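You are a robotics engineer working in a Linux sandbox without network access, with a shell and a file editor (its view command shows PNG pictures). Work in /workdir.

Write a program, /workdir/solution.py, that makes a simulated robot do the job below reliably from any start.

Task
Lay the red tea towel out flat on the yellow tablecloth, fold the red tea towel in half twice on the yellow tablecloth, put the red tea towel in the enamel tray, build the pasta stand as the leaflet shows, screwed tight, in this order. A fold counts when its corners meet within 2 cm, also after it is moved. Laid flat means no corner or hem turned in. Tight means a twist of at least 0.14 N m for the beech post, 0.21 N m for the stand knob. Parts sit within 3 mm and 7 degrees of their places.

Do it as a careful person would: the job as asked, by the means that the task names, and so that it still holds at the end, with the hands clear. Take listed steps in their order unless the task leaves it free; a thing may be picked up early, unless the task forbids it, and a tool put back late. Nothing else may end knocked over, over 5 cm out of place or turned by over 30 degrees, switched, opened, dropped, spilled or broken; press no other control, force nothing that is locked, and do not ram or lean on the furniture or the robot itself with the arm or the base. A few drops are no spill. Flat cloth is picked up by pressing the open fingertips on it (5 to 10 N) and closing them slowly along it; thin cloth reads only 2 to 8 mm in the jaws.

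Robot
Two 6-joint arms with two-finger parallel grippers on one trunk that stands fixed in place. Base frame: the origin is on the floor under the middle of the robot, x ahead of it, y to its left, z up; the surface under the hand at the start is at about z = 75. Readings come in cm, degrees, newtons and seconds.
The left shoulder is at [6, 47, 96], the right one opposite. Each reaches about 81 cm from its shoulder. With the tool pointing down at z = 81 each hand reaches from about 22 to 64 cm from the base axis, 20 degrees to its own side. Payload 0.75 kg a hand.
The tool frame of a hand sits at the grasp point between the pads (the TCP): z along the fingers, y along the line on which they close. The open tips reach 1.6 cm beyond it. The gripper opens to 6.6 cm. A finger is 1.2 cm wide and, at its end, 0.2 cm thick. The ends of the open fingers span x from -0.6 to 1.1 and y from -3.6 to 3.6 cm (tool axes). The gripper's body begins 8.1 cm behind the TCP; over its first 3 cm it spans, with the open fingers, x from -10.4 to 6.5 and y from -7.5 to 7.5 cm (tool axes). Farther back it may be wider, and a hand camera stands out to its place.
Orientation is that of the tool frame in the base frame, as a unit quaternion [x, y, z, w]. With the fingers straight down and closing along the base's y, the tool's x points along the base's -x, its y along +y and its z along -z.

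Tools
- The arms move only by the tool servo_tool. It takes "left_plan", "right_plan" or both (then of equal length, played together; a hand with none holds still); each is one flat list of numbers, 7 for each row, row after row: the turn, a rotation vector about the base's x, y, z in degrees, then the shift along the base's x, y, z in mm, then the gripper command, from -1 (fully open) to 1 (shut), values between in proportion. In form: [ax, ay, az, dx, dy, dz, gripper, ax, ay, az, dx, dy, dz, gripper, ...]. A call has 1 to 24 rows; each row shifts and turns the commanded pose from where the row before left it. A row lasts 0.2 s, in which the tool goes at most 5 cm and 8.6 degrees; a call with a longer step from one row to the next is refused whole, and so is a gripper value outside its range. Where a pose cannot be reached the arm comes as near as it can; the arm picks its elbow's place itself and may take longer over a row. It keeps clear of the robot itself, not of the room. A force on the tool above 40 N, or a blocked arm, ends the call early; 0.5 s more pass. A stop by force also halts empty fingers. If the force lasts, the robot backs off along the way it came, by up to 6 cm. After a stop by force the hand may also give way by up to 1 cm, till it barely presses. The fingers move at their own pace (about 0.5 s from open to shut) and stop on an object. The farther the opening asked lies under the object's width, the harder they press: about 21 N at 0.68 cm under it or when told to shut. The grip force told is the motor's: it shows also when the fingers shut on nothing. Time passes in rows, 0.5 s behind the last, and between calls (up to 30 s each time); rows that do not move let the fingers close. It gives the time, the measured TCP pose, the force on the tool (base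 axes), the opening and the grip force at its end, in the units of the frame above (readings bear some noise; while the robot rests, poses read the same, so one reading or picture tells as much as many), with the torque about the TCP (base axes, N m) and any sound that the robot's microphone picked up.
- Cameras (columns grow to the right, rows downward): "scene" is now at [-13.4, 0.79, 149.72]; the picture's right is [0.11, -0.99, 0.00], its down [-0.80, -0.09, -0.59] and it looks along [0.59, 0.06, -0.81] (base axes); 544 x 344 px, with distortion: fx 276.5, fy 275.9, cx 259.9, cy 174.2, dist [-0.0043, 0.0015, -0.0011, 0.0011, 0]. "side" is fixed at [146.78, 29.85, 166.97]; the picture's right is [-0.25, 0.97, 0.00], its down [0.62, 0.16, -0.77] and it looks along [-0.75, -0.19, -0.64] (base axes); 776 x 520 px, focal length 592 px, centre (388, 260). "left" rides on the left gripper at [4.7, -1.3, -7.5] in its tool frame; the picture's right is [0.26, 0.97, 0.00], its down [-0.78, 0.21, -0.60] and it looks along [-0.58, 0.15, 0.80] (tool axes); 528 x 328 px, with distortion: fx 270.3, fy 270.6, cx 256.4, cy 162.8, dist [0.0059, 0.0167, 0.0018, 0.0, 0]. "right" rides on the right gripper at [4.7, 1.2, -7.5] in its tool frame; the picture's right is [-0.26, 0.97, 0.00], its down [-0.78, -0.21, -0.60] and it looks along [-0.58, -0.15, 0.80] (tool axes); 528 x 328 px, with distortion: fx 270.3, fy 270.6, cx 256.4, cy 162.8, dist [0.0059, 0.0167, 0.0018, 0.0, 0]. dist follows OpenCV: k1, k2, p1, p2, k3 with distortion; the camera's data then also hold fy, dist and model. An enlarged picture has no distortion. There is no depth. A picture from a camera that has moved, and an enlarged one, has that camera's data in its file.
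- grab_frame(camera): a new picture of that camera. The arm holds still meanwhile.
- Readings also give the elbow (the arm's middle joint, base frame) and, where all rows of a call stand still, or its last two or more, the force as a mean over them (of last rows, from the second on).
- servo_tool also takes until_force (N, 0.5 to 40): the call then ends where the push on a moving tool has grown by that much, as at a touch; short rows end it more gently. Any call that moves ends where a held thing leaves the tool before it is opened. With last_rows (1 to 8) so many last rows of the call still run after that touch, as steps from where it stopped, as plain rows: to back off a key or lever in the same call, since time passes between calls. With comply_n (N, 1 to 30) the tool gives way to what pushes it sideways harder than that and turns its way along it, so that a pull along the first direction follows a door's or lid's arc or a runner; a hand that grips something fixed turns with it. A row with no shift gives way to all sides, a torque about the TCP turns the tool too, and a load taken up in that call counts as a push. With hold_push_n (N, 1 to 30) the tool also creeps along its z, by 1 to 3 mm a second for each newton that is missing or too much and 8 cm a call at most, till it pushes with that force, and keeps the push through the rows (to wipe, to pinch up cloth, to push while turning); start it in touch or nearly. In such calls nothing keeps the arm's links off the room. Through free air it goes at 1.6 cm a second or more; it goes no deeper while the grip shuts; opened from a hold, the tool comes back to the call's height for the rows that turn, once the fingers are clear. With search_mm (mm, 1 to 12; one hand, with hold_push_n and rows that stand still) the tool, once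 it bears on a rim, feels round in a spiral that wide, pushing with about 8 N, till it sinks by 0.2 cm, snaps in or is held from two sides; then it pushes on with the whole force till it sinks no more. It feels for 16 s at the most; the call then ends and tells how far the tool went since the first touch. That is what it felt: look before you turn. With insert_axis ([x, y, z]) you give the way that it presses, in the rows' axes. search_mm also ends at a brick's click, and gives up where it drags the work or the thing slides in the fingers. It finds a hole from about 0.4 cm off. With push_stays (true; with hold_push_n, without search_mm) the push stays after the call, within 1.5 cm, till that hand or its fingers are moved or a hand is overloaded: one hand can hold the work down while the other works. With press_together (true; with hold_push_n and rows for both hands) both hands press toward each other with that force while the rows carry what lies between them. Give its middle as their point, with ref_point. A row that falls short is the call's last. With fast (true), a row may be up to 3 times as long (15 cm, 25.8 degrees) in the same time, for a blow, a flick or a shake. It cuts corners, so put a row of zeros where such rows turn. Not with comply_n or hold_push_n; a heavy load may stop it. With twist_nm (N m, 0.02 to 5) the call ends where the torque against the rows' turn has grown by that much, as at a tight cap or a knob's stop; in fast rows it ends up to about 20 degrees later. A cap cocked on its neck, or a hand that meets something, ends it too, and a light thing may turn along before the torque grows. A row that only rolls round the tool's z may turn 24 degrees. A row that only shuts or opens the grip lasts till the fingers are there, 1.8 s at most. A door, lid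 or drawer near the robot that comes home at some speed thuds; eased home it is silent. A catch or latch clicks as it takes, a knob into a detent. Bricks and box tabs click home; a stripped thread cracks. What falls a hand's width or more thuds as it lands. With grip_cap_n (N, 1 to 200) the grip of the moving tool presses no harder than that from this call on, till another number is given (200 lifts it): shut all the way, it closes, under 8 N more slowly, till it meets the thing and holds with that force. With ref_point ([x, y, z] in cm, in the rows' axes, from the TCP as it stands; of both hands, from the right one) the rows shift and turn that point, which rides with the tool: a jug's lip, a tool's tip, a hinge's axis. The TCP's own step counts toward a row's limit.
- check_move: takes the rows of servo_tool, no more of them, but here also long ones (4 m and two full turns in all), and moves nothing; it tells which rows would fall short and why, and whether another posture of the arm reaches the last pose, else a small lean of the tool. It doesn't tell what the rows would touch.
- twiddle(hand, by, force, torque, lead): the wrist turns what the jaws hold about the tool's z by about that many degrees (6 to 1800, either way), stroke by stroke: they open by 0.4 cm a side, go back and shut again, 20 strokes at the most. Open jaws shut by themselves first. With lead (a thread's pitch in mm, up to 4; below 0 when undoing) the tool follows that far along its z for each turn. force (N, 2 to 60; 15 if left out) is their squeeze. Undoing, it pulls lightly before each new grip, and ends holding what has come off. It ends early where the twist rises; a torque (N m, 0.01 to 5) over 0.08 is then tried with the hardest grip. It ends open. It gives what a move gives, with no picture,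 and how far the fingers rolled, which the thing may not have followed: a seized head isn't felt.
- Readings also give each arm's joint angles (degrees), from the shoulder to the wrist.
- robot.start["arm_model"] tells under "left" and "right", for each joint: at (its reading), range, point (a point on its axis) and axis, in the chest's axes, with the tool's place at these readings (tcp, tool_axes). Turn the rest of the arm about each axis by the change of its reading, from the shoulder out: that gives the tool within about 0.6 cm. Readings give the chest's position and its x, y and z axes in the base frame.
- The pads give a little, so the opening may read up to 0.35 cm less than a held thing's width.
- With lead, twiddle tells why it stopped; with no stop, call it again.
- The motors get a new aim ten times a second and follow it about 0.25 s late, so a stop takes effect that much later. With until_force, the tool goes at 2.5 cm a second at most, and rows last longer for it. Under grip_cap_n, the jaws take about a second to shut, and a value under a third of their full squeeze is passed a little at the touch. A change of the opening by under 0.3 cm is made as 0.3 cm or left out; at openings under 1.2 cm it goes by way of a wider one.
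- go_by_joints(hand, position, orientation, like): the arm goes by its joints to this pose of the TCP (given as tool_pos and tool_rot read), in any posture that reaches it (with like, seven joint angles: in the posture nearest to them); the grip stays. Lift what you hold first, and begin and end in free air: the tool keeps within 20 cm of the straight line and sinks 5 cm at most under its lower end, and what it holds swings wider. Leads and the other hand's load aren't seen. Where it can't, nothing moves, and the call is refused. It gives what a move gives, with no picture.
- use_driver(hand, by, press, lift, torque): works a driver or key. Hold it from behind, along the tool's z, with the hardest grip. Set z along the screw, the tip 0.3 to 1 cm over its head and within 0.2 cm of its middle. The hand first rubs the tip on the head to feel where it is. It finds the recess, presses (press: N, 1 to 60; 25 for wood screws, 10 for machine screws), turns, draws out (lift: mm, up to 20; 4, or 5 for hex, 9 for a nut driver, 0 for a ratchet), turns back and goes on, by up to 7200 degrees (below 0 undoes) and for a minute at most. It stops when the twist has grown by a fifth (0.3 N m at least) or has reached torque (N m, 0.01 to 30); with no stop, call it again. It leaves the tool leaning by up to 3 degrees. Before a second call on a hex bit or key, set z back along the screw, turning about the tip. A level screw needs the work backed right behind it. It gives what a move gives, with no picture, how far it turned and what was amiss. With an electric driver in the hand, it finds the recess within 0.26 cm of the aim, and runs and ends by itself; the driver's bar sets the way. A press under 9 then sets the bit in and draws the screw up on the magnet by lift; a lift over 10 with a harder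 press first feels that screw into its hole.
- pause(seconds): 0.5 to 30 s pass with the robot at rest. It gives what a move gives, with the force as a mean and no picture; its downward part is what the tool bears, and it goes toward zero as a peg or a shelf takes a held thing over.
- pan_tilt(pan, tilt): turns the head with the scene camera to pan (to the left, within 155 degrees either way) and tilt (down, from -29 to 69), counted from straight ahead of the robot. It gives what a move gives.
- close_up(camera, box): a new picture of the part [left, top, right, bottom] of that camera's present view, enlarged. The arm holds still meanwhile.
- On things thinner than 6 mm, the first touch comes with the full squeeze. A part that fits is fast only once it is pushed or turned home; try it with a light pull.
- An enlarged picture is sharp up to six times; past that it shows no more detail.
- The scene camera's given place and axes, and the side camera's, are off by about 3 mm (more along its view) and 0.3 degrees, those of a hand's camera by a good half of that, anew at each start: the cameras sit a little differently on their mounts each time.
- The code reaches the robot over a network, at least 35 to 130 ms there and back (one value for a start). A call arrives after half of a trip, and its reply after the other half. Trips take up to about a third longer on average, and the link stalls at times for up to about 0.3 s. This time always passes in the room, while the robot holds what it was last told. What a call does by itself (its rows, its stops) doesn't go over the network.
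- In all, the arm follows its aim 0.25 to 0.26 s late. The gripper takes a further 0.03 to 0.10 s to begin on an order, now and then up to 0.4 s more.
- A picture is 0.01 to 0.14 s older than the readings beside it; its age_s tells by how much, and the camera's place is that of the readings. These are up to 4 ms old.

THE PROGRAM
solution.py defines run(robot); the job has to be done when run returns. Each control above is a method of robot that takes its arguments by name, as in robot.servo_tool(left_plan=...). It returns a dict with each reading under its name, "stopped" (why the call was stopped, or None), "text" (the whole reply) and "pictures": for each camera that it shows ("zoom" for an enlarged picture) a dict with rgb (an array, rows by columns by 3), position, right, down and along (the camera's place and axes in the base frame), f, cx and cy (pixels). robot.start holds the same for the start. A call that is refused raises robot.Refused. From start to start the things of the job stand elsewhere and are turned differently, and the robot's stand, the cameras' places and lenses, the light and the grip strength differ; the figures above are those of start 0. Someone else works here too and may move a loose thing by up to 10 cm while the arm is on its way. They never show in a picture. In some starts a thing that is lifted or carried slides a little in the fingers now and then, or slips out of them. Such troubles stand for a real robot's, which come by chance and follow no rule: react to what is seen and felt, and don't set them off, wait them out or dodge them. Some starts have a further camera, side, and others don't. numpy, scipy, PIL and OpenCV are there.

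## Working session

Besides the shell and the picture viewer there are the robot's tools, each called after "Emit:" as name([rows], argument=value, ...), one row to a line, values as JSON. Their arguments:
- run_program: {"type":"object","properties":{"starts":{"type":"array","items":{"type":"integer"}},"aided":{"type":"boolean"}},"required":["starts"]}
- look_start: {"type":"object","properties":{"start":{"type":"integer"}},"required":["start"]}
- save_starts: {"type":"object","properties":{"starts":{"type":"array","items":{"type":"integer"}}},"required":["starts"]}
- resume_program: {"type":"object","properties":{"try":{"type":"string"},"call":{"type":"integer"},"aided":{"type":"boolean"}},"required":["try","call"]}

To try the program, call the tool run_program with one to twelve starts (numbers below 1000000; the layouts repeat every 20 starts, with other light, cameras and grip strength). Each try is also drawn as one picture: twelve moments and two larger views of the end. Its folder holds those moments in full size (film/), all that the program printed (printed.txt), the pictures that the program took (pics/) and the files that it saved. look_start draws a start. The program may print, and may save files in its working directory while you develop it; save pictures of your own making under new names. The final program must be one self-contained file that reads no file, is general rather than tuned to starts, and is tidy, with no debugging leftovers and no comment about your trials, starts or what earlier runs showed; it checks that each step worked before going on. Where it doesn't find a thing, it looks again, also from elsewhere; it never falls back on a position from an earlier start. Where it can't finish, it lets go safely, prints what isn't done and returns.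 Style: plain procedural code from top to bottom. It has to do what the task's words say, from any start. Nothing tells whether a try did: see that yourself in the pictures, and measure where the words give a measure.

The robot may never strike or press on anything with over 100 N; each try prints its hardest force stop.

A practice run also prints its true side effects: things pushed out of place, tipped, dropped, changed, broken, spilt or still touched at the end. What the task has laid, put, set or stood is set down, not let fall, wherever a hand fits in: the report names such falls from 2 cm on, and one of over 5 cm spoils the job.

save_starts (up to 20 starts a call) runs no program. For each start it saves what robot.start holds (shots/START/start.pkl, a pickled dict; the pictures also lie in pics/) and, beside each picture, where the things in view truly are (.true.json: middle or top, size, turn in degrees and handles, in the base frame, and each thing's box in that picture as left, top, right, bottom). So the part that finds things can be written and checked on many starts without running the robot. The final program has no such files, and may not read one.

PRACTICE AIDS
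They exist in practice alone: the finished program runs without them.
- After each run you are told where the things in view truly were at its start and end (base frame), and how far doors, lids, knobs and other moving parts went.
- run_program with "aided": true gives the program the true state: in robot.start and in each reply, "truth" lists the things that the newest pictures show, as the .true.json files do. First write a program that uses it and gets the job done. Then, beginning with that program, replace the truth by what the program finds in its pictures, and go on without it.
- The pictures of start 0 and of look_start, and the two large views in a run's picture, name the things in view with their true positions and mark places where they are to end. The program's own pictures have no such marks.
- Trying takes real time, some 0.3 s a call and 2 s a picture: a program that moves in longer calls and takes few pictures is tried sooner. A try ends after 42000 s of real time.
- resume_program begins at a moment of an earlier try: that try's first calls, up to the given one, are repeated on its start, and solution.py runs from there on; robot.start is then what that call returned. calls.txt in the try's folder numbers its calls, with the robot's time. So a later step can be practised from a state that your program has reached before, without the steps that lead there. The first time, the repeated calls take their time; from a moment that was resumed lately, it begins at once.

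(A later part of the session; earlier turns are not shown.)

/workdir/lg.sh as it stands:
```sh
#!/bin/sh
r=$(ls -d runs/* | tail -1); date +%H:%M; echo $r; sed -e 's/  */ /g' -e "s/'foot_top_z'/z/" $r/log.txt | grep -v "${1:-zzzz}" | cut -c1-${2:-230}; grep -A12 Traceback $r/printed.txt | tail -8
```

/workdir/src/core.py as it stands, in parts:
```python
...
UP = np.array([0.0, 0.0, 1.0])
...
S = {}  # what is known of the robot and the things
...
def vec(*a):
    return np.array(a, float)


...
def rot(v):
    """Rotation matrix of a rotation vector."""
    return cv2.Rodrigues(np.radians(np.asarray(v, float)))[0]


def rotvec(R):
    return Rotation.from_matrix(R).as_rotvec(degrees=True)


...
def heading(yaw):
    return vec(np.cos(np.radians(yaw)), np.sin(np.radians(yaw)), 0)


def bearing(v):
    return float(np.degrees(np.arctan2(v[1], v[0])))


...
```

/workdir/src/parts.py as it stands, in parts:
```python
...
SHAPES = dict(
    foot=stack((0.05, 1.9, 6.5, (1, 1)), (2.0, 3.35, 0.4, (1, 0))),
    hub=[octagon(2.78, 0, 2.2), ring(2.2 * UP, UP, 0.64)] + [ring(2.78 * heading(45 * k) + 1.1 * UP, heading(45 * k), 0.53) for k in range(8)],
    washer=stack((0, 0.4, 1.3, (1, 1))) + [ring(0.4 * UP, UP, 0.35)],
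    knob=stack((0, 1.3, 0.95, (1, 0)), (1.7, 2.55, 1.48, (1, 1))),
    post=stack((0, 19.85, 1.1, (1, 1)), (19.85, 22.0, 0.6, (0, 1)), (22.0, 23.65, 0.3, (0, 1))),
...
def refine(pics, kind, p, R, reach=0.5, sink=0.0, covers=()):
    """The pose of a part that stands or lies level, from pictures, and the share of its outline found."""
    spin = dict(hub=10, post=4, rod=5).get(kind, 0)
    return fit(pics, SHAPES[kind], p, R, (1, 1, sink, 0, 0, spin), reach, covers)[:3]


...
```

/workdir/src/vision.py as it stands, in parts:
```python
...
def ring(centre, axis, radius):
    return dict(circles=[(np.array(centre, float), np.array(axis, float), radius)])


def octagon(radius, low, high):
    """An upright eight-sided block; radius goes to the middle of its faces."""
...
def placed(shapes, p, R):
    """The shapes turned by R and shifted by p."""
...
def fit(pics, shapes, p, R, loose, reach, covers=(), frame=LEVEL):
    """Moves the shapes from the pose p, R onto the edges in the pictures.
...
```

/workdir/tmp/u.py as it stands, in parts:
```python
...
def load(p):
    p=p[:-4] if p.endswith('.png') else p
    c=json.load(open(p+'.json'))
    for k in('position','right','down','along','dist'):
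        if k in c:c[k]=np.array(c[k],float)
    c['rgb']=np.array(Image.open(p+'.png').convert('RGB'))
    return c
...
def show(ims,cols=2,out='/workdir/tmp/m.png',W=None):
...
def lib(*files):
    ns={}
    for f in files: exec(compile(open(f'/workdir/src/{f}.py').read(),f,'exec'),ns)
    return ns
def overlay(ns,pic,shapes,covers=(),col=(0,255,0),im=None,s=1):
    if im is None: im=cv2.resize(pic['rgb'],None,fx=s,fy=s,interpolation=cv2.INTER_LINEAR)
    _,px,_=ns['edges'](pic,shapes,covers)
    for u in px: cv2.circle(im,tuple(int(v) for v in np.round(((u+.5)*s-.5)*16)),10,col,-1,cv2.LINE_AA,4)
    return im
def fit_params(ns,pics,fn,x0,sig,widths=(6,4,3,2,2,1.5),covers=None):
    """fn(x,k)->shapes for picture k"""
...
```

```bash
cd /workdir && cat src/towel.py src/cloth.py; cat tmp/dry.py tmp/d1.py; ./lg.sh roll 200 | tail -60
```

```text
# ---------------------------------------------------------------- handling the towel

FINGERTIP = vec(0.35, 0, TIP)
GAPE, BITE = 5.0, 5.1  # how wide a pinch begins, and how far from the edge it then holds the cloth
INSET = BITE - GAPE / 2


def fingertips(hand, point, height, yaw):
    """The tool pose with the fingertips at that height over point, closing across yaw; the fingers lean only as far as the reach asks."""
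    point = at_height(point, TABLE + height)
    out = bearing(point - shoulder(hand))
    toward = out + wrap(yaw - out, 180) * (height < 1)
    for lean in range(0, 84, 2):
        R = rot(lean * heading(toward - 90)) @ tool(yaw)
        if norm(point - R @ (FINGERTIP + 20 * UP) - shoulder(hand)) < REACH - 1:
            break
    return point - R @ FINGERTIP, R


def tips(hand):
    p, R = pose(hand)
    return p + R @ FINGERTIP


def hover(goals, opening):
    """Brings the fingertips to just above the cloth, {hand: the pose 0.7 cm over it}."""
    goals = {hand: (p - 0.7 * at_height(R[:, 2], 0), R) for hand, (p, R) in goals.items()}
    travel({hand: (p + 4 * UP, R) for hand, (p, R) in goals.items()}, TABLE + 8, opening=opening)
    reach(goals, 0.5, 2.0)


def bear(plans, push, **options):
    """Plays rows, {hand: rows}, while the fingertips keep up a push on the cloth."""
    stopped = call("servo_tool", **{hand + "_plan": rows for hand, rows in plans.items()}, hold_push_n=push, insert_axis=[0, 0, -1], **options)["stopped"]
    hs('bear')
    for hand in plans:
        pushed(hand, -UP)
    return not stopped


def press(slopes, push):
    """Presses the open fingertips on the cloth, and turns each hand till its closing line has its slope, {hand: degrees}."""
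    for k in range(4):
        lines = {hand: pose(hand)[1][:, 1] for hand in slopes}
        turns = {hand: turn_onto(y, unit(at_height(y, 0)) + np.radians(slopes[hand]) * UP) for hand, y in lines.items()}
        if k and all(norm(rotvec(turns[hand])) < 0.4 and S["force"][hand][2] > 0.7 * push for hand in slopes):
            break
        bear({hand: row((ORIGIN, LEVEL), (ORIGIN, turn), S["grip"][hand]) + still([S["grip"][hand]] * (2 if k else 4))
              for hand, turn in turns.items()}, push, push_stays=True)


def close_along(drifts, push):
    """Shuts the pressed fingers slowly; each hand goes along by its drift for each cm that they shut."""
    for _ in range(3):
        start = max(S["opening"][hand] for hand in drifts)
        openings = [start, *np.arange(start - 0.55, 1.2, -0.55), 0]
        if bear({hand: sum((row((ORIGIN, LEVEL), ((a - max(b, 0.6)) * drift, LEVEL), b) for a, b in zip(openings, openings[1:])), []) + still([0])
                 for hand, drift in drifts.items()}, push):
            break
    S["grip"].update(dict.fromkeys(drifts, 0))
    return min(S["opening"][hand] for hand in drifts) > 0.08


def gather(edges, layers=1, bite=5.4, gap=0.9):
    """Takes the cloth by its edge, {hand: (point, the way inward)}: one finger pins it, and the other sweeps the edge up to that."""
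    goals, slopes = {}, {}
    for hand, (point, inward) in edges.items():
        out = bearing(point - shoulder(hand)) + 50 * (hand == "left")
        goals[hand] = fingertips(hand, point + (bite - gap) / 2 * inward, 0.7, out + wrap(bearing(inward) + 90 - out, 180))
        slopes[hand] = (0.8 * layers - 0.3) * np.sign(goals[hand][1][:, 1] @ inward)
    hover(goals, bite + gap)
    press(slopes, 7)
    return close_along({hand: inward / 2 for hand, (_, inward) in edges.items()}, 7)


def stroke(p, by):
    """The left hand presses its shut fingertips on the cloth at p and slides the top layer along."""
    hover({"left": fingertips("left", p, 0.7, bearing(p - shoulder("left")))}, 0)
    bear({"left": still([0] * 6)}, 5, push_stays=True)
    move("left", pose("left")[0] + at_height(by, 0), step=0.5, hold_push_n=5, insert_axis=[0, 0, -1])
    hs('stroked')
    pushed("left", -UP)
    rise(["left"], TABLE + 5, rest=0)


def let_go(*hands, width=GAPE):
    S["grip"].update({hand: width for hand in hands})
    call("servo_tool", **{hand + "_plan": still([width]) for hand in hands})


def aside(*hands):
    """Takes hands just out of the scene camera's view of the towel."""
    spots = dict(left=(vec(25, 13, -3), tool(25)), right=(vec(20, 35, -3), tool(70)))
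    travel({hand: (shoulder(hand) + spots[hand][0], spots[hand][1]) for hand in hands}, TABLE + 9, 4.7)


def see_towel(z=TABLE + 0.2):
    pic = look("scene", box_corners((21, 66), (8, 62), (TABLE,)))
    m = table_map(pic, z)
    m["outline"], m["pic"] = largest(m["towel"]), pic
    m["corners"] = places(four_corners(m["outline"]))
    return m


def matched(corners, goal):
    """The corners in the order in which they lie nearest to those of goal."""
    return min((np.roll(corners, k, 0) for k in range(4)), key=lambda c: ((c - goal) ** 2).sum())


def inward_at(corners, k):
    return unit(unit(corners[k - 1] - corners[k]) + unit(corners[k - 3] - corners[k]))


def move_tray(tray, goal):
    """Slides the tray by its outer wall."""
    (p0, R0), (p1, R1) = ((at_height(c + heading(yaw + 90) * TRAY[1] / 2, TABLE + RIM + 0.2), tool(yaw)) for c, yaw in (tray, goal))
    travel({"left": (p0 + 4 * UP, R0)}, TABLE + 10, opening=4)
    reach({"left": (p0, R0)}, step=1.5)
    grip("left", 0)
    reach({"left": (p1 + 0.2 * UP, R1)}, step=1.2)
    let_go("left")


def drag(p, across, path, turn=0.0):
    """The left hand pinches the cloth at p, closing along across, and takes its fingertips along path: (point, height), ..."""
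    out = bearing(p - shoulder("left"))
    yaw = out + wrap(bearing(across) + 90 - out, 180)
    held = pinch({"left": (p, yaw)})
    hs('drag')
    if held:
        held = carry({"left": [fingertips("left", *spot, yaw + turn * k / len(path)) for k, spot in enumerate([(p, 1.5), *path])]})
    hs('end')
    let_go("left")
    return held


def pull_corner(corners, goal, k):
    """Draws a corner of the towel out to its place."""
    now, then = inward_at(corners, k), inward_at(goal, k)
    return drag(corners[k] + INSET * now, now, [(goal[k] + (BITE - 0.5) * then, 2.5)], wrap(bearing(then) - bearing(now)))


def both(steps, step=2.5, **options):
    """Both hands carry the towel; each step gives (point, height, yaw) for the right and the left fingertips."""
    return carry({hand: [fingertips(hand, *s[k]) for s in steps] for k, hand in enumerate(("right", "left"))}, step, **options)


# ---------------------------------------------------------------- seeing the towel

AREA, CELL = ((16, 80), (-2, 70)), 0.2
TOWEL = (37.5, 27.1)
TRAY, RIM = (24.6, 19.1), 2.9


def disc(radius):
    n = 2 * int(round(radius / CELL)) + 1
    return cv2.getStructuringElement(cv2.MORPH_ELLIPSE, (n, n))


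def cells(points):
    """Rows and columns in a map of the area."""
    return (np.asarray(points)[..., :2] - vec(AREA[0][0], AREA[1][0])) / CELL


def places(cells, z=TABLE):
    xy = np.asarray(cells) * CELL + vec(AREA[0][0], AREA[1][0])
    return np.concatenate([xy, np.full_like(xy[..., :1], z)], -1)


def largest(mask):
    """The outline of the largest patch of a map, as rows and columns."""
    outlines = cv2.findContours(mask.astype(np.uint8), cv2.RETR_EXTERNAL, cv2.CHAIN_APPROX_NONE)[0]
    return max(outlines, key=cv2.contourArea)[:, 0, ::-1] if outlines else np.zeros((0, 2), int)


def filled(outline, like):
    return cv2.fillPoly(np.zeros(like.shape[:2], np.uint8), [np.round(outline[:, ::-1]).astype(np.int32)], 1) > 0


def tints(rgb, shown):
    """How much redder, bluer and lighter than the tablecloth each place is."""
    r, g, b = np.log(cv2.GaussianBlur(rgb.astype(np.float32) + 6, (0, 0), 0.7)).transpose(2, 0, 1)
    yellow = shown & (r - g < 0.35) & (g - b > 0.2) & (r > 4.7)
    return [c - np.median(c[yellow if yellow.any() else shown]) for c in (r - g, b - g, r)]


def table_map(pic, z=TABLE + 0.2):
    """Maps of where the picture shows the towel and the bare tablecloth."""
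    rgb, _, shown = top_view(pic, z, CELL, AREA)
    redder, bluer, lighter = tints(rgb, shown)
    red = shown & (redder > 0.3) & (bluer > 0.12) & (lighter > -1.1)
    checks = largest(cv2.morphologyEx(red.astype(np.uint8), cv2.MORPH_CLOSE, disc(1.3)))
    towel = np.zeros_like(red)
    if len(checks) > 40:
        core = filled(checks, red)
        near = cv2.dilate(core.astype(np.uint8), disc(1.0)) > 0
        usual = np.median(bluer[core])
        pale = (bluer > 0.55 * usual) & (bluer < usual + 0.09) & (lighter > -0.33)
        towel = filled(largest(cv2.morphologyEx((core | near & pale).astype(np.uint8), cv2.MORPH_OPEN, disc(0.2))), red)
    bare = shown & (abs(redder) < 0.2) & (bluer < 0.13 + 0.25 * np.minimum(lighter, 0))
    return dict(towel=towel, bare=bare, shown=shown, rgb=rgb, tints=(redder, bluer, lighter))


def four_corners(outline):
    """The four points of an outline that span the most of it, counter-clockwise from above."""
    hull = outline[ConvexHull(outline).vertices].astype(float)
    gap = hull[None] - hull[:, None]
    side = gap[:, :, None, 0] * gap[:, None, :, 1] - gap[:, :, None, 1] * gap[:, None, :, 0]
    a, c = np.unravel_index(np.argmax(side.max(2) - side.min(2)), side.shape[:2])
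    return hull[[a, side[a, c].argmin(), c, side[a, c].argmax()]]


def tray_in(pic):
    """The middle of the tray and the way its length points, from its blue rim; or None."""
    m = table_map(pic, TABLE + RIM)
    redder, bluer, lighter = m["tints"]
    white = (m["shown"] & (bluer > 0.2) & (redder < 0.02) & (lighter > -0.45) & ~m["towel"]).astype(np.uint8)
    outline = largest(cv2.morphologyEx(white, cv2.MORPH_OPEN, disc(1.5)))
    if len(outline) < 200:
        return None
    dish = filled(outline[ConvexHull(outline).vertices], white)
    blue = np.clip(bluer - redder - np.median((bluer - redder)[dish]), 0, 0.2)
    box = cv2.boxPoints(cv2.minAreaRect(outline.astype(np.float32)))
    way = bearing(max(box[1] - box[0], box[2] - box[1], key=norm))
    best = at_height(places(box.mean(0)), TABLE), wrap(way, 180)
    for step in (0.5, 0.15):
        line = np.arange(-6, 7) * step
        tries = [(best[0] + vec(x, y, 0), best[1] + 2 * a) for x in line for y in line for a in line[::2]]
        scores = sample(cv2.GaussianBlur(blue, (0, 0), 0.8 * step / CELL), cells([border(*t, TRAY, 2) for t in tries])[..., ::-1]).mean(1)
        best = tries[np.argmax(scores)]
    return best if scores.max() > 0.03 else None


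def rectangle(middle, yaw, size):
    """Corners counter-clockwise from the near right one."""
    return middle + np.array([a * size[0] * heading(yaw) + b * size[1] * heading(yaw + 90) for a, b in ((-1, -1), (1, -1), (1, 1), (-1, 1))]) / 2


def border(middle, yaw, size, gap=0.0):
    """Points along the sides of a rectangle, but not within gap of its corners."""
    corners = rectangle(middle, yaw, size)
    ends = [(a + gap * unit(b - a), b - gap * unit(b - a)) for a, b in zip(corners, np.roll(corners, -1, 0))]
    return np.vstack([np.linspace(a, b, 14) for a, b in ends])
# dry run of solution.py against a kinematic stand-in (reach check only)
import sys,pickle,numpy as np,os
os.chdir('/tmp');ns={};exec(compile(open('/workdir/solution.py').read(),'s','exec'),ns)
st=pickle.load(open('/workdir/shots/0/start.pkl','rb'))
class R: start=st
ns['setup'](R);ns['mount_cameras'](st)
S=ns['S'];old=pickle.load(open('/workdir/runs/011_start0/cp_cal.pkl','rb'))
for k in ('errors','mount','parts'): S[k]=old[k]
S['held']={}
VERB=1
def follow_(ways,openings=None,rest=1,free=True,**o):
    for h,w in ways.items():
        w=np.array([S['q'][h],*w]);S['q'][h]=w[-1]
        if len(w)>4 and VERB:print(h,len(w),'maxstep',abs(np.diff(w,axis=0)).max().round(0),'lo',w.min(0).round(0),'hi',w.max(0).round(0),ns['tips'](h).round(1))
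    return dict(stopped=None)
ns['follow']=follow_
for k in ('log','hs','sz','tp','checkpoint','text'): ns[k]=lambda *a,**k:None
ns['spot']=ns['fit_held']=lambda *a,**k:True
ns['grip']=lambda *a,**k:1.0
globals().update(ns)
exec(open('/workdir/tmp/dry.py').read())
ns['gauge']=ns['spot_stand']=lambda *a,**k:True
VERB=0;move_foot(vec(43,20.5,75)); fetch_post();VERB=1
travel({'left': holding_at('left', foot() + 5 * UP, tool(-35))}, TABLE + 28, 3)
place=S['parts']['hub'][0].copy();park('right');fetch('hub',.4,OPEN,45);watch(25);put_on(24.2,22,(),5);release('left')
print('washer');pass_on('washer',place,.12,4);park('right');fetch('washer',.1,4);watch(26);put_on(25.8,24.2,(),5);release('left')
print('knob');pass_on('knob',place,1.1,4.5);park('right');fetch('knob',1,4.5)
10:32
runs/044_start0
[139#101 51] true beech post [43.4 20.55 89.5 ] {'yaw': -105.0, 'tilt': 0, z: [77.6, 101.3]}
[139#101 51] true marble foot [43.4 20.55 76.7 ] {'yaw': -80.0, 'tilt': 0, z: [75.0, 78.4]}
[143#104 57] stand [43.35 20.55 75. ] [0.01 0.06 0. ] 0.79
[151#109 71] true beech post [43.1 20.45 89.4 ] {'yaw': -63.0, 'tilt': 0, z: [77.5, 101.2]}
[151#109 71] true marble foot [43.1 20.55 76.7 ] {'yaw': -84.0, 'tilt': 0, z: [75.0, 78.5]}
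[156#112 78] stand [43.05 20.53 75. ] [-0.3 -0.02 0. ] 0.78
[165#119 96] true beech post [43.1 20.55 89.3 ] {'yaw': -23.0, 'tilt': 0, z: [77.4, 101.1]}
[165#119 96] true marble foot [43. 20.65 76.7 ] {'yaw': -86.0, 'tilt': 0, z: [75.0, 78.5]}
[170#122 103] stand [42.99 20.62 75. ] [-0.06 0.09 0. ] 0.83
[181#129 122] true beech post [42.9 20.55 89.1 ] {'yaw': 29.0, 'tilt': 0, z: [77.3, 101.0]}
[181#129 122] true marble foot [42.9 20.55 76.7 ] {'yaw': -87.0, 'tilt': 0, z: [75.0, 78.4]}
[185#132 129] stand [42.81 20.66 75. ] [-0.18 0.05 0. ] 0.8
[197#139 153] true beech post [42.6 20.65 89.1 ] {'yaw': -121.0, 'tilt': 1, z: [77.3, 101.0]}
[197#139 153] true marble foot [42.5 20.55 76.8 ] {'yaw': -91.0, 'tilt': 1, z: [75.0, 78.6]}
[201#142 159] stand [42.48 20.62 75. ] [-0.33 -0.05 0. ] 0.7
[208#147 172] stopped: servo_tool stopped in row 8 (left hand): the torque grew by the amount asked; the commanded pose is now the measured one
[208#148 173] true beech post [42.3 20.55 89.1 ] {'yaw': -170.0, 'tilt': 0, z: [77.2, 100.9]}
[208#148 173] true marble foot [42.3 20.55 76.7 ] {'yaw': -94.0, 'tilt': 0, z: [75.0, 78.4]}
[209#150 175] stand [42.32 20.59 75. ] [-0.16 -0.02 0. ] 0.87
[215#155 185] true beech post [42.3 20.55 89.1 ] {'yaw': -176.0, 'tilt': 0, z: [77.2, 100.9]}
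[215#155 185] true marble foot [42.3 20.55 76.7 ] {'yaw': -97.0, 'tilt': 0, z: [75.0, 78.4]}
[216#157 190] true beech post [42.3 20.65 89.1 ] {'yaw': 178.0, 'tilt': 0, z: [77.2, 100.9]}
[216#157 190] true marble foot [42.3 20.65 76.7 ] {'yaw': -102.0, 'tilt': 0, z: [75.0, 78.4]}
[218#159 195] true beech post [42.3 20.75 89.1 ] {'yaw': 172.0, 'tilt': 0, z: [77.2, 100.9]}
[218#159 195] true marble foot [42.3 20.75 76.7 ] {'yaw': -107.0, 'tilt': 0, z: [75.0, 78.4]}
[219#161 199] true beech post [42.2 20.75 89.1 ] {'yaw': 166.0, 'tilt': 0, z: [77.2, 100.9]}
[219#161 199] true marble foot [42.2 20.75 76.7 ] {'yaw': -114.0, 'tilt': 0, z: [75.0, 78.4]}
[221#163 204] true beech post [42.2 20.85 89.1 ] {'yaw': 160.0, 'tilt': 0, z: [77.2, 100.9]}
[221#163 204] true marble foot [42.2 20.85 76.7 ] {'yaw': -120.0, 'tilt': 0, z: [75.0, 78.4]}
[222#165 208] true beech post [42.3 20.95 89.1 ] {'yaw': 154.0, 'tilt': 0, z: [77.2, 100.9]}
[222#165 208] true marble foot [42.3 20.95 76.7 ] {'yaw': -126.0, 'tilt': 0, z: [75.0, 78.4]}
[224#166 210] checkpoint post
[234#171 223] spot hub [34.65 5.56 75.9 ] [-0.29 0.22 0. ] [0. 0. 2.1] 0.34
[242#177 234] take hub [ 0. -0.02 0.08] [-0.11 0.11 -0.07] [-1. 3. 1.6]
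[243#178 236] 6.26
[262#189 280] reg scene [0.12 0.35 0.2 ] 0.97
[262#190 282] reg right [0.06 0.37 0.25] 0.92
[262#191 283] reg left [-0.04 0.33 0.07] 1.0
[262#191 284] gauge hub [ 0.02 0.02 24.54] [0.07 0.06 0.29] 0.46
[267#192 293] down left [42.1 20.4 97.7] t-0.15 o5.54 F[ 0.7 2.4 12.1]
[267#193 293] reg scene [0.05 0.37 0.15] 0.94
[267#194 295] reg right [-0.04 0.32 0.2 ] 0.66
[267#195 296] reg left [-0.09 0.27 -0.02] 0.79
[267#195 296] gauge hub [-0.47 -0.11 23.08] [-0.45 -0.08 0.42] 0.17
[267#195 296] true walnut hub [ 42.3 20.65 100.6 ] {'yaw': -6.0, 'tilt': 20, z: [98.2, 103.0]}
[270#198 305] true walnut hub [ 42.6 20.65 103.9 ] {'yaw': 0.0, 'tilt': 6, z: [102.4, 105.5]}
[270#198 305] true beech post [42.4 20.95 93.9 ] {'yaw': 153.0, 'tilt': 2, z: [82.0, 105.8]}
[270#198 305] checkpoint hub
```

View /workdir/tmp/m.png

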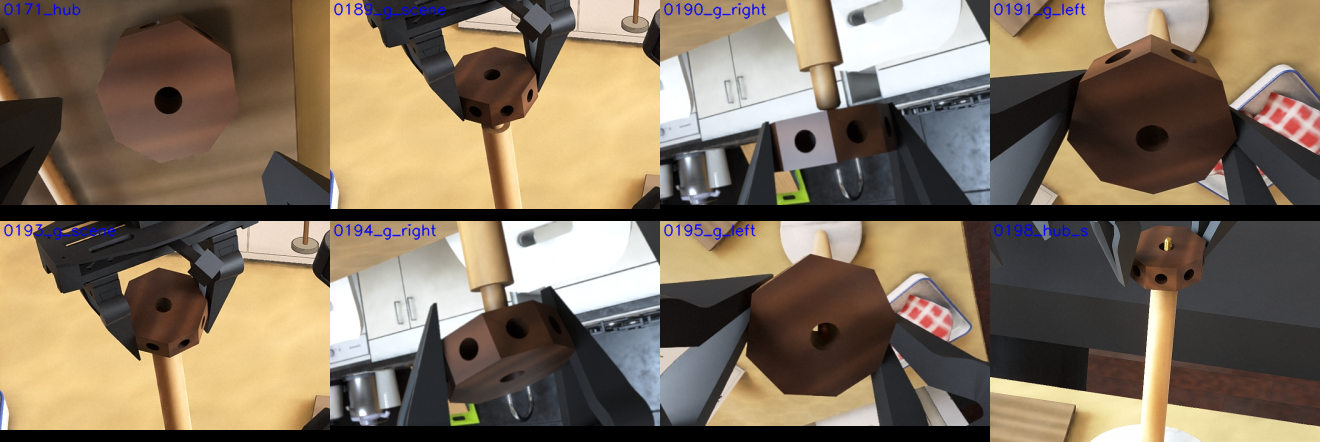

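```bash
cd /workdir && python3 -c "
import json,glob
for s in (0,3):
  t=json.load(open(glob.glob(f'shots/{s}/pics/*scene.true.json')[0]))
  t=t['things'] if isinstance(t,dict) else t
  for o in t:
    if any(k in o['name'] for k in ('hub','washer','knob','post','foot','rod')): print(o)
" | cut -c1-260 | head -16; cat tmp/t14.py; cat tmp/u.py; ls runs/044_start0/*.pkl
```

```text
{'name': 'marble foot', 'centre': [50.1, 3.1, 77.6], 'size': [13.0, 13.0, 3.4], 'yaw': -90.0, 'tilt': 0, 'foot_top_z': [75.9, 79.3], 'box': [254, 135, 291, 167]}
{'name': 'walnut hub', 'centre': [34.6, 5.1, 77.0], 'size': [5.9, 5.9, 2.2], 'yaw': -90.0, 'tilt': 0, 'foot_top_z': [75.9, 78.1], 'box': [252, 177, 272, 197]}
{'name': 'brass washer', 'centre': [49.1, -12.9, 76.9], 'size': [2.6, 2.6, 0.4], 'yaw': -90.0, 'tilt': 0, 'foot_top_z': [76.7, 77.1], 'box': [315, 153, 323, 160]}
{'name': 'drying rod', 'centre': [36.1, -2.4, 77.1], 'size': [1.0, 1.0, 14.5], 'yaw': -90.0, 'tilt': 90, 'foot_top_z': [76.5, 77.6], 'box': [283, 166, 289, 205]}
{'name': 'drying rod', 'centre': [36.1, -6.2, 77.1], 'size': [1.0, 1.0, 14.5], 'yaw': -90.0, 'tilt': 90, 'foot_top_z': [76.5, 77.6], 'box': [296, 167, 300, 206]}
{'name': 'drying rod', 'centre': [36.1, -10.0, 77.1], 'size': [1.0, 1.0, 14.5], 'yaw': -90.0, 'tilt': 90, 'foot_top_z': [76.5, 77.6], 'box': [309, 167, 312, 207]}
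{'name': 'drying rod', 'centre': [36.1, -13.8, 77.1], 'size': [1.0, 1.0, 14.5], 'yaw': -90.0, 'tilt': 90, 'foot_top_z': [76.5, 77.6], 'box': [321, 169, 325, 209]}
{'name': 'drying rod', 'centre': [36.1, -17.6, 77.1], 'size': [1.0, 1.0, 14.5], 'yaw': -90.0, 'tilt': 90, 'foot_top_z': [76.5, 77.6], 'box': [332, 170, 338, 209]}
{'name': 'drying rod', 'centre': [36.1, -21.4, 77.1], 'size': [1.0, 1.0, 14.5], 'yaw': -90.0, 'tilt': 90, 'foot_top_z': [76.5, 77.6], 'box': [344, 171, 351, 211]}
{'name': 'drying rod', 'centre': [36.1, -25.2, 77.1], 'size': [1.0, 1.0, 14.5], 'yaw': -90.0, 'tilt': 90, 'foot_top_z': [76.5, 77.6], 'box': [356, 172, 364, 212]}
{'name': 'drying rod', 'centre': [36.1, -29.0, 77.1], 'size': [1.0, 1.0, 14.5], 'yaw': -90.0, 'tilt': 90, 'foot_top_z': [76.5, 77.6], 'box': [368, 172, 377, 214]}
{'name': 'beech post', 'centre': [55.6, -17.8, 77.7], 'size': [2.2, 2.2, 23.7], 'yaw': 0.0, 'tilt': 90, 'foot_top_z': [76.6, 78.8], 'box': [299, 136, 367, 147]}
{'name': 'stand knob', 'centre': [49.1, -20.9, 77.4], 'size': [3.0, 3.0, 3.1], 'yaw': -90.0, 'tilt': 0, 'foot_top_z': [75.9, 79.0], 'box': [338, 151, 348, 162]}
{'name': 'marble foot', 'centre': [50.1, 3.1, 77.6], 'size': [13.0, 13.0, 3.4], 'yaw': -90.0, 'tilt': 0, 'foot_top_z': [75.9, 79.3], 'box': [267, 180, 296, 205]}
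{'name': 'walnut hub', 'centre': [34.6, 5.1, 77.0], 'size': [5.9, 5.9, 2.2], 'yaw': -90.0, 'tilt': 0, 'foot_top_z': [75.9, 78.1], 'box': [264, 213, 280, 230]}
{'name': 'brass washer', 'centre': [49.1, -12.9, 76.9], 'size': [2.6, 2.6, 0.4], 'yaw': -90.0, 'tilt': 0, 'foot_top_z': [76.7, 77.1], 'box': [315, 197, 321, 202]}
import sys;sys.path.insert(0,'/workdir/tmp')
from u import *
ns=lib('core','vision','parts');globals().update(ns)
run='runs/038_start0/'
cp=pickle.load(open(run+'cp_foot.pkl','rb'));S.update(cp)
pics=[pickle.load(open(run+f,'rb')) for f in('pic_0053_held_left.pkl','pic_0054_held_scene.pkl','pic_0051_held_scene.pkl')]
R=tool(bearing(vec(30,49,0)),40);tipsr=vec(36.7,2.4,89.3);p=tipsr-R@vec(.35,0,1.6)
P=p+R@vec(5.28,0,1.74);A=R@tool(-90,-15).T@lying(-90)
ims=[overlay(ns,q,placed(SHAPES['post'],P,A)) for q in pics[:2]]
best=[]
for d in range(-30,31,4):
    T=R@rot((0,d,0))@R.T
    g=p+R@vec(0,0,.3)
    r=fit(pics[:2],SHAPES['post'],g+T@(P-g),T@A,(.6,.3,.6,1,4,1),.8,(),R)
    best.append((r[2],d,r));
s,d,r=max(best,key=lambda b:b[0]);print(s,d,R.T@(r[0]-p),R.T@r[1][:,2],R.T@A[:,2],angle(r[1][:,2],A[:,2]))
ims=[overlay(ns,q,placed(SHAPES['post'],r[0],r[1]),col=(0,0,255),im=i) for q,i in zip(pics,ims)]
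show(ims,2,W=600)
for use in ([0],[1],[0,1]):
    q=r
    for k in range(3):
        q=fit([pics[i] for i in use],SHAPES['post'],q[0],q[1],(.6,.6,.6,3,3,3),.5,(),R)
    print(use,q[2],R.T@(q[0]-p),R.T@q[1][:,2],(q[0]+23.65*q[1][:,2]).round(2))
ims=[overlay(ns,k,placed(SHAPES['post'],q[0],q[1]),col=(0,0,255)) for k in pics[:2]]
show(ims,2,W=600)
import json,pickle,numpy as np,cv2,glob,os
from PIL import Image
def load(p):
    p=p[:-4] if p.endswith('.png') else p
    c=json.load(open(p+'.json'))
    for k in('position','right','down','along','dist'):
        if k in c:c[k]=np.array(c[k],float)
    c['rgb']=np.array(Image.open(p+'.png').convert('RGB'))
    return c
def proj(c,P):
    P=np.asarray(P,float);d=P-c['position']
    z=d@c['along'];x=d@c['right']/z;y=d@c['down']/z
    if 'dist' in c:
        k1,k2,p1,p2,k3=c['dist'];r2=x*x+y*y;s=1+k1*r2+k2*r2**2+k3*r2**3
        x,y=x*s+2*p1*x*y+p2*(r2+2*x*x),y*s+p1*(r2+2*y*y)+2*p2*x*y
    return np.stack([c['cx']+c['f']*x,c['cy']+c.get('fy',c['f'])*y],-1)
def top(c,x0,x1,y0,y1,z,s):
    X,Y=np.meshgrid(np.arange(x1,x0,-1/s),np.arange(y1,y0,-1/s),indexing='ij')
    uv=proj(c,np.stack([X,Y,np.full_like(X,z)],-1)).astype(np.float32)
    return cv2.remap(c['rgb'],uv[...,0]-.5,uv[...,1]-.5,cv2.INTER_LINEAR)
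def grid(im,x0,x1,y0,y1,s,step=10):
    im=im.copy()
    for x in range(int(np.ceil(x0/step))*step,int(x1),step):
        r=int((x1-x)*s);cv2.line(im,(0,r),(im.shape[1],r),(0,120,255),1);cv2.putText(im,str(x),(2,r-2),0,.4,(0,0,255),1)
    for y in range(int(np.ceil(y0/step))*step,int(y1),step):
        r=int((y1-y)*s);cv2.line(im,(r,0),(r,im.shape[0]),(0,120,255),1);cv2.putText(im,str(y),(r+2,12),0,.4,(0,0,255),1)
    return im
def show(ims,cols=2,out='/workdir/tmp/m.png',W=None):
    if W: ims=[cv2.resize(i,(W,int(i.shape[0]*W/i.shape[1])),interpolation=cv2.INTER_AREA if W<i.shape[1] else cv2.INTER_LINEAR) for i in ims]
    H=max(i.shape[0] for i in ims);W=max(i.shape[1] for i in ims)
    rows=(len(ims)+cols-1)//cols
    M=np.zeros((H*rows,W*cols,3),np.uint8)
    for k,i in enumerate(ims):
        if i.ndim==2:i=np.dstack([i]*3)
        M[(k//cols)*H:(k//cols)*H+i.shape[0],(k%cols)*W:(k%cols)*W+i.shape[1]]=i
    Image.fromarray(M).save(out)
def lib(*files):
    ns={}
    for f in files: exec(compile(open(f'/workdir/src/{f}.py').read(),f,'exec'),ns)
    return ns
def overlay(ns,pic,shapes,covers=(),col=(0,255,0),im=None,s=1):
    if im is None: im=cv2.resize(pic['rgb'],None,fx=s,fy=s,interpolation=cv2.INTER_LINEAR)
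    _,px,_=ns['edges'](pic,shapes,covers)
    for u in px: cv2.circle(im,tuple(int(v) for v in np.round(((u+.5)*s-.5)*16)),10,col,-1,cv2.LINE_AA,4)
    return im
def fit_params(ns,pics,fn,x0,sig,widths=(6,4,3,2,2,1.5),covers=None):
    """fn(x,k)->shapes for picture k"""
    from scipy.optimize import least_squares
    x=np.array(x0,float);sig=np.array(sig,float)
    def raw(pic,shapes):
        h=ns['hidden'];ins=ns['inside']
        ns['hidden']=lambda p,e,s:np.zeros(len(p),bool);ns['inside']=lambda pic,px,m=0:np.ones(len(px),bool)
        q={k:v for k,v in pic.items() if k!='blind'}
        r=ns['edges'](q,shapes);ns['hidden']=h;ns['inside']=ins
        return r
    for w in widths:
        A=[];b=[];W=[]
        for k,pic in enumerate(pics):
            sh=fn(x,k);P,px,n=ns['edges'](pic,sh,covers[k] if covers else ())
            if len(P)<3: continue
            off=np.arange(-2*w,2*w+.01,.25)
            st,sl=ns['edge_strength'](pic,px[:,None]+off[:,None]*n[:,None],n[:,None])
            sl=cv2.GaussianBlur(sl,(7,1),1.5)
            pk=(sl>=np.roll(sl,1,1))&(sl>=np.roll(sl,-1,1));pk[:,[0,-1]]=0
            bi=np.argmax(pk*st*np.exp(-.5*(off/w)**2),1);g=off[bi];wt=(pk*st)[np.arange(len(P)),bi]**2/(1+(2*g/w)**2)
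            from scipy.spatial import cKDTree
            J=np.zeros((len(P),len(x)))
            for j in range(len(x)):
                d=np.zeros(len(x));d[j]=sig[j]*.002
                P2,px2,_=raw(pic,fn(x+d,k));dist,i=cKDTree(P2).query(P)
                J[:,j]=np.where(dist<.02,((px2[i]-px)*n).sum(1)/d[j],0)
            A.append(J);b.append(g);W.append(wt)
        A,b,W=np.vstack(A),np.concatenate(b),np.concatenate(W)
        H=A.T@(A*W[:,None])+np.diag(1/sig**2)
        x+=np.linalg.solve(H,A.T@(W*b)-(x-x0)/sig**2)
    return x,np.sqrt(np.diag(np.linalg.inv(H))),np.sqrt((W*b*b).sum()/W.sum())
runs/044_start0/cp_hub.pkl
runs/044_start0/cp_post.pkl
runs/044_start0/pic_0101_tw_s.pkl
runs/044_start0/pic_0104_stand.pkl
runs/044_start0/pic_0109_tw_s.pkl
runs/044_start0/pic_0112_stand.pkl
runs/044_start0/pic_0119_tw_s.pkl
runs/044_start0/pic_0122_stand.pkl
runs/044_start0/pic_0129_tw_s.pkl
runs/044_start0/pic_0132_stand.pkl
runs/044_start0/pic_0139_tw_s.pkl
runs/044_start0/pic_0142_stand.pkl
runs/044_start0/pic_0148_tw_s.pkl
runs/044_start0/pic_0150_stand.pkl
runs/044_start0/pic_0155_tw_s.pkl
runs/044_start0/pic_0157_tw_s.pkl
runs/044_start0/pic_0159_tw_s.pkl
runs/044_start0/pic_0161_tw_s.pkl
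runs/044_start0/pic_0163_tw_s.pkl
runs/044_start0/pic_0165_tw_s.pkl
runs/044_start0/pic_0171_hub.pkl
runs/044_start0/pic_0189_g_scene.pkl
runs/044_start0/pic_0190_g_right.pkl
runs/044_start0/pic_0191_g_left.pkl
runs/044_start0/pic_0193_g_scene.pkl
runs/044_start0/pic_0194_g_right.pkl
runs/044_start0/pic_0195_g_left.pkl
runs/044_start0/pic_0198_hub_s.pkl
```

```bash
cd /workdir && cat > tmp/t15.py <<'E'
import sys;sys.path.insert(0,'/workdir/tmp')
from u import *
ns=lib('core','vision','parts');globals().update(ns)
run='runs/044_start0/'
cp=pickle.load(open(run+'cp_post.pkl','rb'));S.update(cp)
pic=pickle.load(open(run+'pic_0171_hub.pkl','rb'))
p,R=S['parts']['hub'];print(p,bearing(R[:,0]))
ims=[overlay(ns,pic,placed(SHAPES['hub'],p,R),s=1.2)]
for a in range(0,45,5):
    r=refine([pic],'hub',p,rot(a*UP)@R,.7);print(a,r[0],round(bearing(r[1][:,0]),1),round(r[2],2))
best=max((refine([pic],'hub',p,rot(a*UP)@R,.7) for a in range(0,45,5)),key=lambda r:r[2])
def fn(x,k): return placed([octagon(x[3],0,2.2),ring(2.2*UP,UP,x[4])],vec(x[0],x[1],75.9),rot(x[2]*UP))
x,s,r=fit_params(ns,[pic],fn,[*best[0][:2],bearing(best[1][:,0]),2.78,.64],[.3,.3,5,.2,.1]);print(x,s,r)
ims.append(overlay(ns,pic,fn(x,0),s=1.2))
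show(ims,2)
E
python3 tmp/t15.py
```

```text
[34.94051571  5.33855741 75.90000001] 15.622049839999267
0 [34.65447902  5.55576544 75.90000003] 17.7 0.34
5 [34.65344819  5.55868062 75.90000004] 21.5 0.3
10 [34.65622328  5.55768456 75.90000003] 26.4 0.31
15 [34.65474509  5.55589186 75.90000007] 30.9 0.33
20 [34.45989178  5.49548767 75.90000006] 43.1 0.33
25 [34.50334909  5.4668859  75.90000007] 45.2 0.39
30 [34.49812756  5.48655876 75.90000009] 45.7 0.4
35 [34.61478978  5.50908905 75.90000011] 55.4 0.32
40 [34.65058995  5.54067939 75.90000003] 60.2 0.33
[34.66960748  5.53491278 45.29725735  2.94783823  0.61013748] [0.00487398 0.00445289 0.27064015 0.00405649 0.00618551] 0.2387416335728778
```

View /workdir/tmp/m.png

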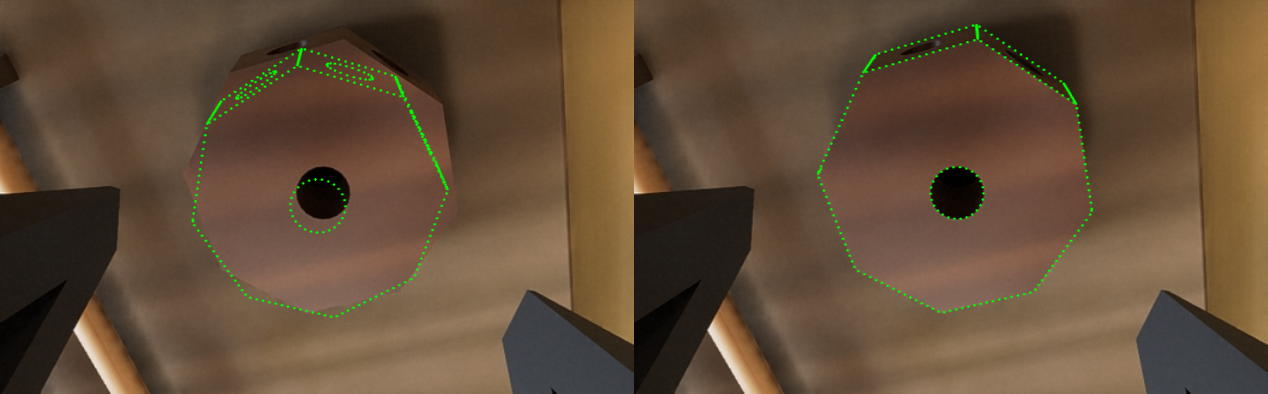

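```bash
cd /workdir && cat > tmp/t16.py <<'E'
import sys;sys.path.insert(0,'/workdir/tmp')
from u import *
ns=lib('core','vision','parts');globals().update(ns)
run='runs/044_start0/'
cp=pickle.load(open(run+'cp_post.pkl','rb'));S.update(cp)
pics=[pickle.load(open(run+f,'rb')) for f in('pic_0189_g_scene.pkl','pic_0190_g_right.pkl','pic_0191_g_left.pkl')]
def hub(r=2.95,h=2.2,rc=.61,rs=.52,hs=1.1): return [octagon(r,0,h),ring(h*UP,UP,rc),ring(0*UP,UP,rc)]+[ring(r*heading(45*k)+hs*UP,heading(45*k),rs) for k in range(8)]
f=S['parts']['foot'][0]
ims=[]
for pic in pics:
    best=max((fit([pic],hub(),f+vec(.1,.35,24.7),rot(a*UP),(.3,.3,.3,1,1,8),.6) for a in range(0,45,5)),key=lambda r:r[2]);print(best[0]-f,rotvec(best[1]),best[2])
    def fn(x,k): return placed(hub(2.95,*x[6:]),x[:3],rot(x[3:6]))
    x,s,r=fit_params(ns,[pic],fn,[*best[0],*rotvec(best[1]),2.2,.61,.52,1.1],[.3,.3,.3,2,2,3,.2,.1,.1,.1]);print(x[:3]-f,x[3:],s[6:],r)
    ims.append(overlay(ns,pic,fn(x,0),s=1))
show(ims,3,W=520)
E
python3 tmp/t16.py
```

```text
[ 0.23520016  0.08118745 24.86138775] [ 0.06899035 -0.54144667 32.21636576] 0.9371069182389937
[ 0.19261532  0.06355502 24.89798787] [-0.03415061 -0.5078178  32.25873073  2.2048803   0.60423095  0.48589969
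  1.09702011] [0.02545943 0.02022772 0.01041965 0.0237142 ] 0.14508937729114638
[ 2.90052557e-01 -2.29318330e-02  2.47237500e+01] [-0.237139   -0.27732379 31.90520296] 0.9117647058823529
[ 0.2514483  -0.10023819 24.72923761] [-0.25007944 -0.17308319 31.77674722  2.18596505  0.61        0.47850456
  1.08399509] [0.00960073 0.1        0.00548595 0.00970896] 0.31313092997327263
[ 0.23660888  0.14713091 24.67173206] [-0.11187489 -0.51579314 32.34985641] 0.9644970414201184
[ 0.23300733  0.14170649 24.70429295] [-0.19272196 -0.43358682 32.35302869  2.17247737  0.61494311  0.48793659
  1.07689216] [0.03001639 0.00629692 0.00779096 0.02969378] 0.18435257625878437
```

View /workdir/tmp/m.png

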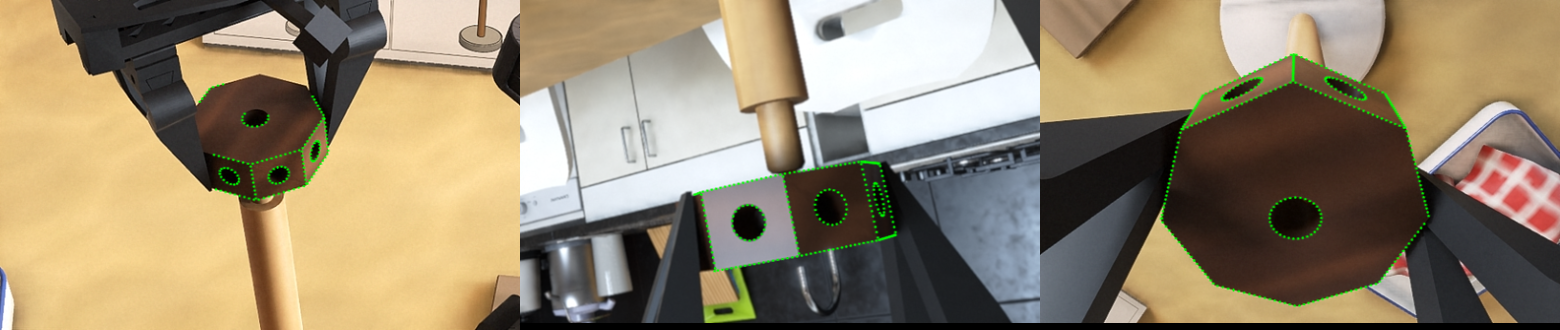

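```bash
cd /workdir && ls runs/044_start0 | grep -v pkl; grep roll runs/044_start0/log.txt | sed -e 's/  */ /g' | cut -c1-170; tail -5 runs/044_start0/calls.txt | cut -c1-200; cat runs/044_start0/printed.txt | tail
```

```text
calls.txt
film
film.png
log.txt
pics
printed.txt
solution.py
[139#100 50] roll 304.72 303.92 [0.24, 0.21, 0.04] [ 1.1 -0.1 11. ] [43.59 20.45 96.44] [-1.04 -0.98 0. ] 2.09
[143#103 56] roll -319.83 -318.84 [0.06, 0.12, -0.04] [-0.3 0.8 1.6] [43.48 20.3 96.35] [-0.6 -1.24 0. ] 3.67
[151#108 70] roll 319.26 318.65 [-0.18, -0.04, 0.04] [-2.4 1.4 5.2] [43.01 20.53 95.84] [-0.31 -0.2 0. ] 2.05
[156#111 77] roll -320.07 -319.81 [0.01, 0.05, -0.04] [ 1.6 -0.4 1.3] [43.19 20.61 95.54] [-0.26 -0.29 0. ] 3.67
[165#118 95] roll 319.99 319.08 [0.01, 0.02, 0.03] [-1.7 2.3 1.6] [42.96 20.53 96.03] [-0.71 0.25 0. ] 2.05
[170#121 102] roll -319.65 -319.12 [0.04, 0.08, 0.0] [ 1.8 -1.3 1.4] [42.97 20.35 95.99] [-0.13 0.26 0. ] 3.67
[181#128 121] roll 308.34 307.5 [0.11, 0.2, 0.02] [-0.5 -0.6 11.3] [42.76 20.57 95.8 ] [-0.09 -0.18 0. ] 2.09
[185#131 128] roll -249.38 -248.38 [0.07, 0.1, -0.04] [-2.1 1.5 0.6] [42.71 20.65 95.62] [-0.15 -0.62 0. ] 3.67
[197#138 152] roll 150 149.23 [0.09, 0.03, 0.07] [ 0.4 -3.6 2.6] [42.65 20.5 95.82] [-0.25 -0.32 0. ] 2.09
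[201#141 158] roll -151.26 -150.63 [-0.05, -0.04, -0.03] [-3.5 2.6 -0.7] [42.77 20.76 95.79] [-0.3 -0.47 0. ] 3.67
[208#147 172] roll 150 46.45 [0.1, 0.2, -0.09] [ 3.4 -1. 1.1] [42.42 20.6 96. ] [0.25 0.3 0. ] 2.05
[215#154 185] roll 6 5.11 [0.07, -0.03, 0.21] [ 1.8 -0.2 0.4] [42.59 20.68 96.08] [-0.03 -0.32 0. ] 2.05
[216#156 189] roll 6 6.68 [-0.08, -0.21, 0.06] [-2.8 1.5 -2.8] [42.58 20.71 96.08] [ 0.03 -0.47 0. ] 2.05
[218#158 194] roll 6 5.75 [0.0, -0.09, 0.13] [-4.1 2.4 -3. ] [42.59 20.73 96.09] [ 0.1 -0.51 0. ] 2.05
[219#160 199] roll 6 6.62 [-0.03, -0.09, 0.02] [-2.9 1.9 -4.8] [42.54 20.74 96.09] [ 0.07 -0.59 0. ] 2.05
[221#162 203] roll 6 5.89 [-0.08, -0.23, 0.0] [-4.3 2.7 -5.2] [42.5 20.77 96.09] [-0.01 -0.74 0. ] 2.05
[222#164 207] roll 6 6.15 [0.02, -0.13, 0.06] [-0.8 2.2 -2.3] [42.58 20.88 96.11] [ 0.2 -0.85 0. ] 2.05
194 266.9 s close_up
195 267.1 s grab_frame
196 268.6 s servo_tool
197 270.2 s servo_tool
198 270.3 s close_up
```

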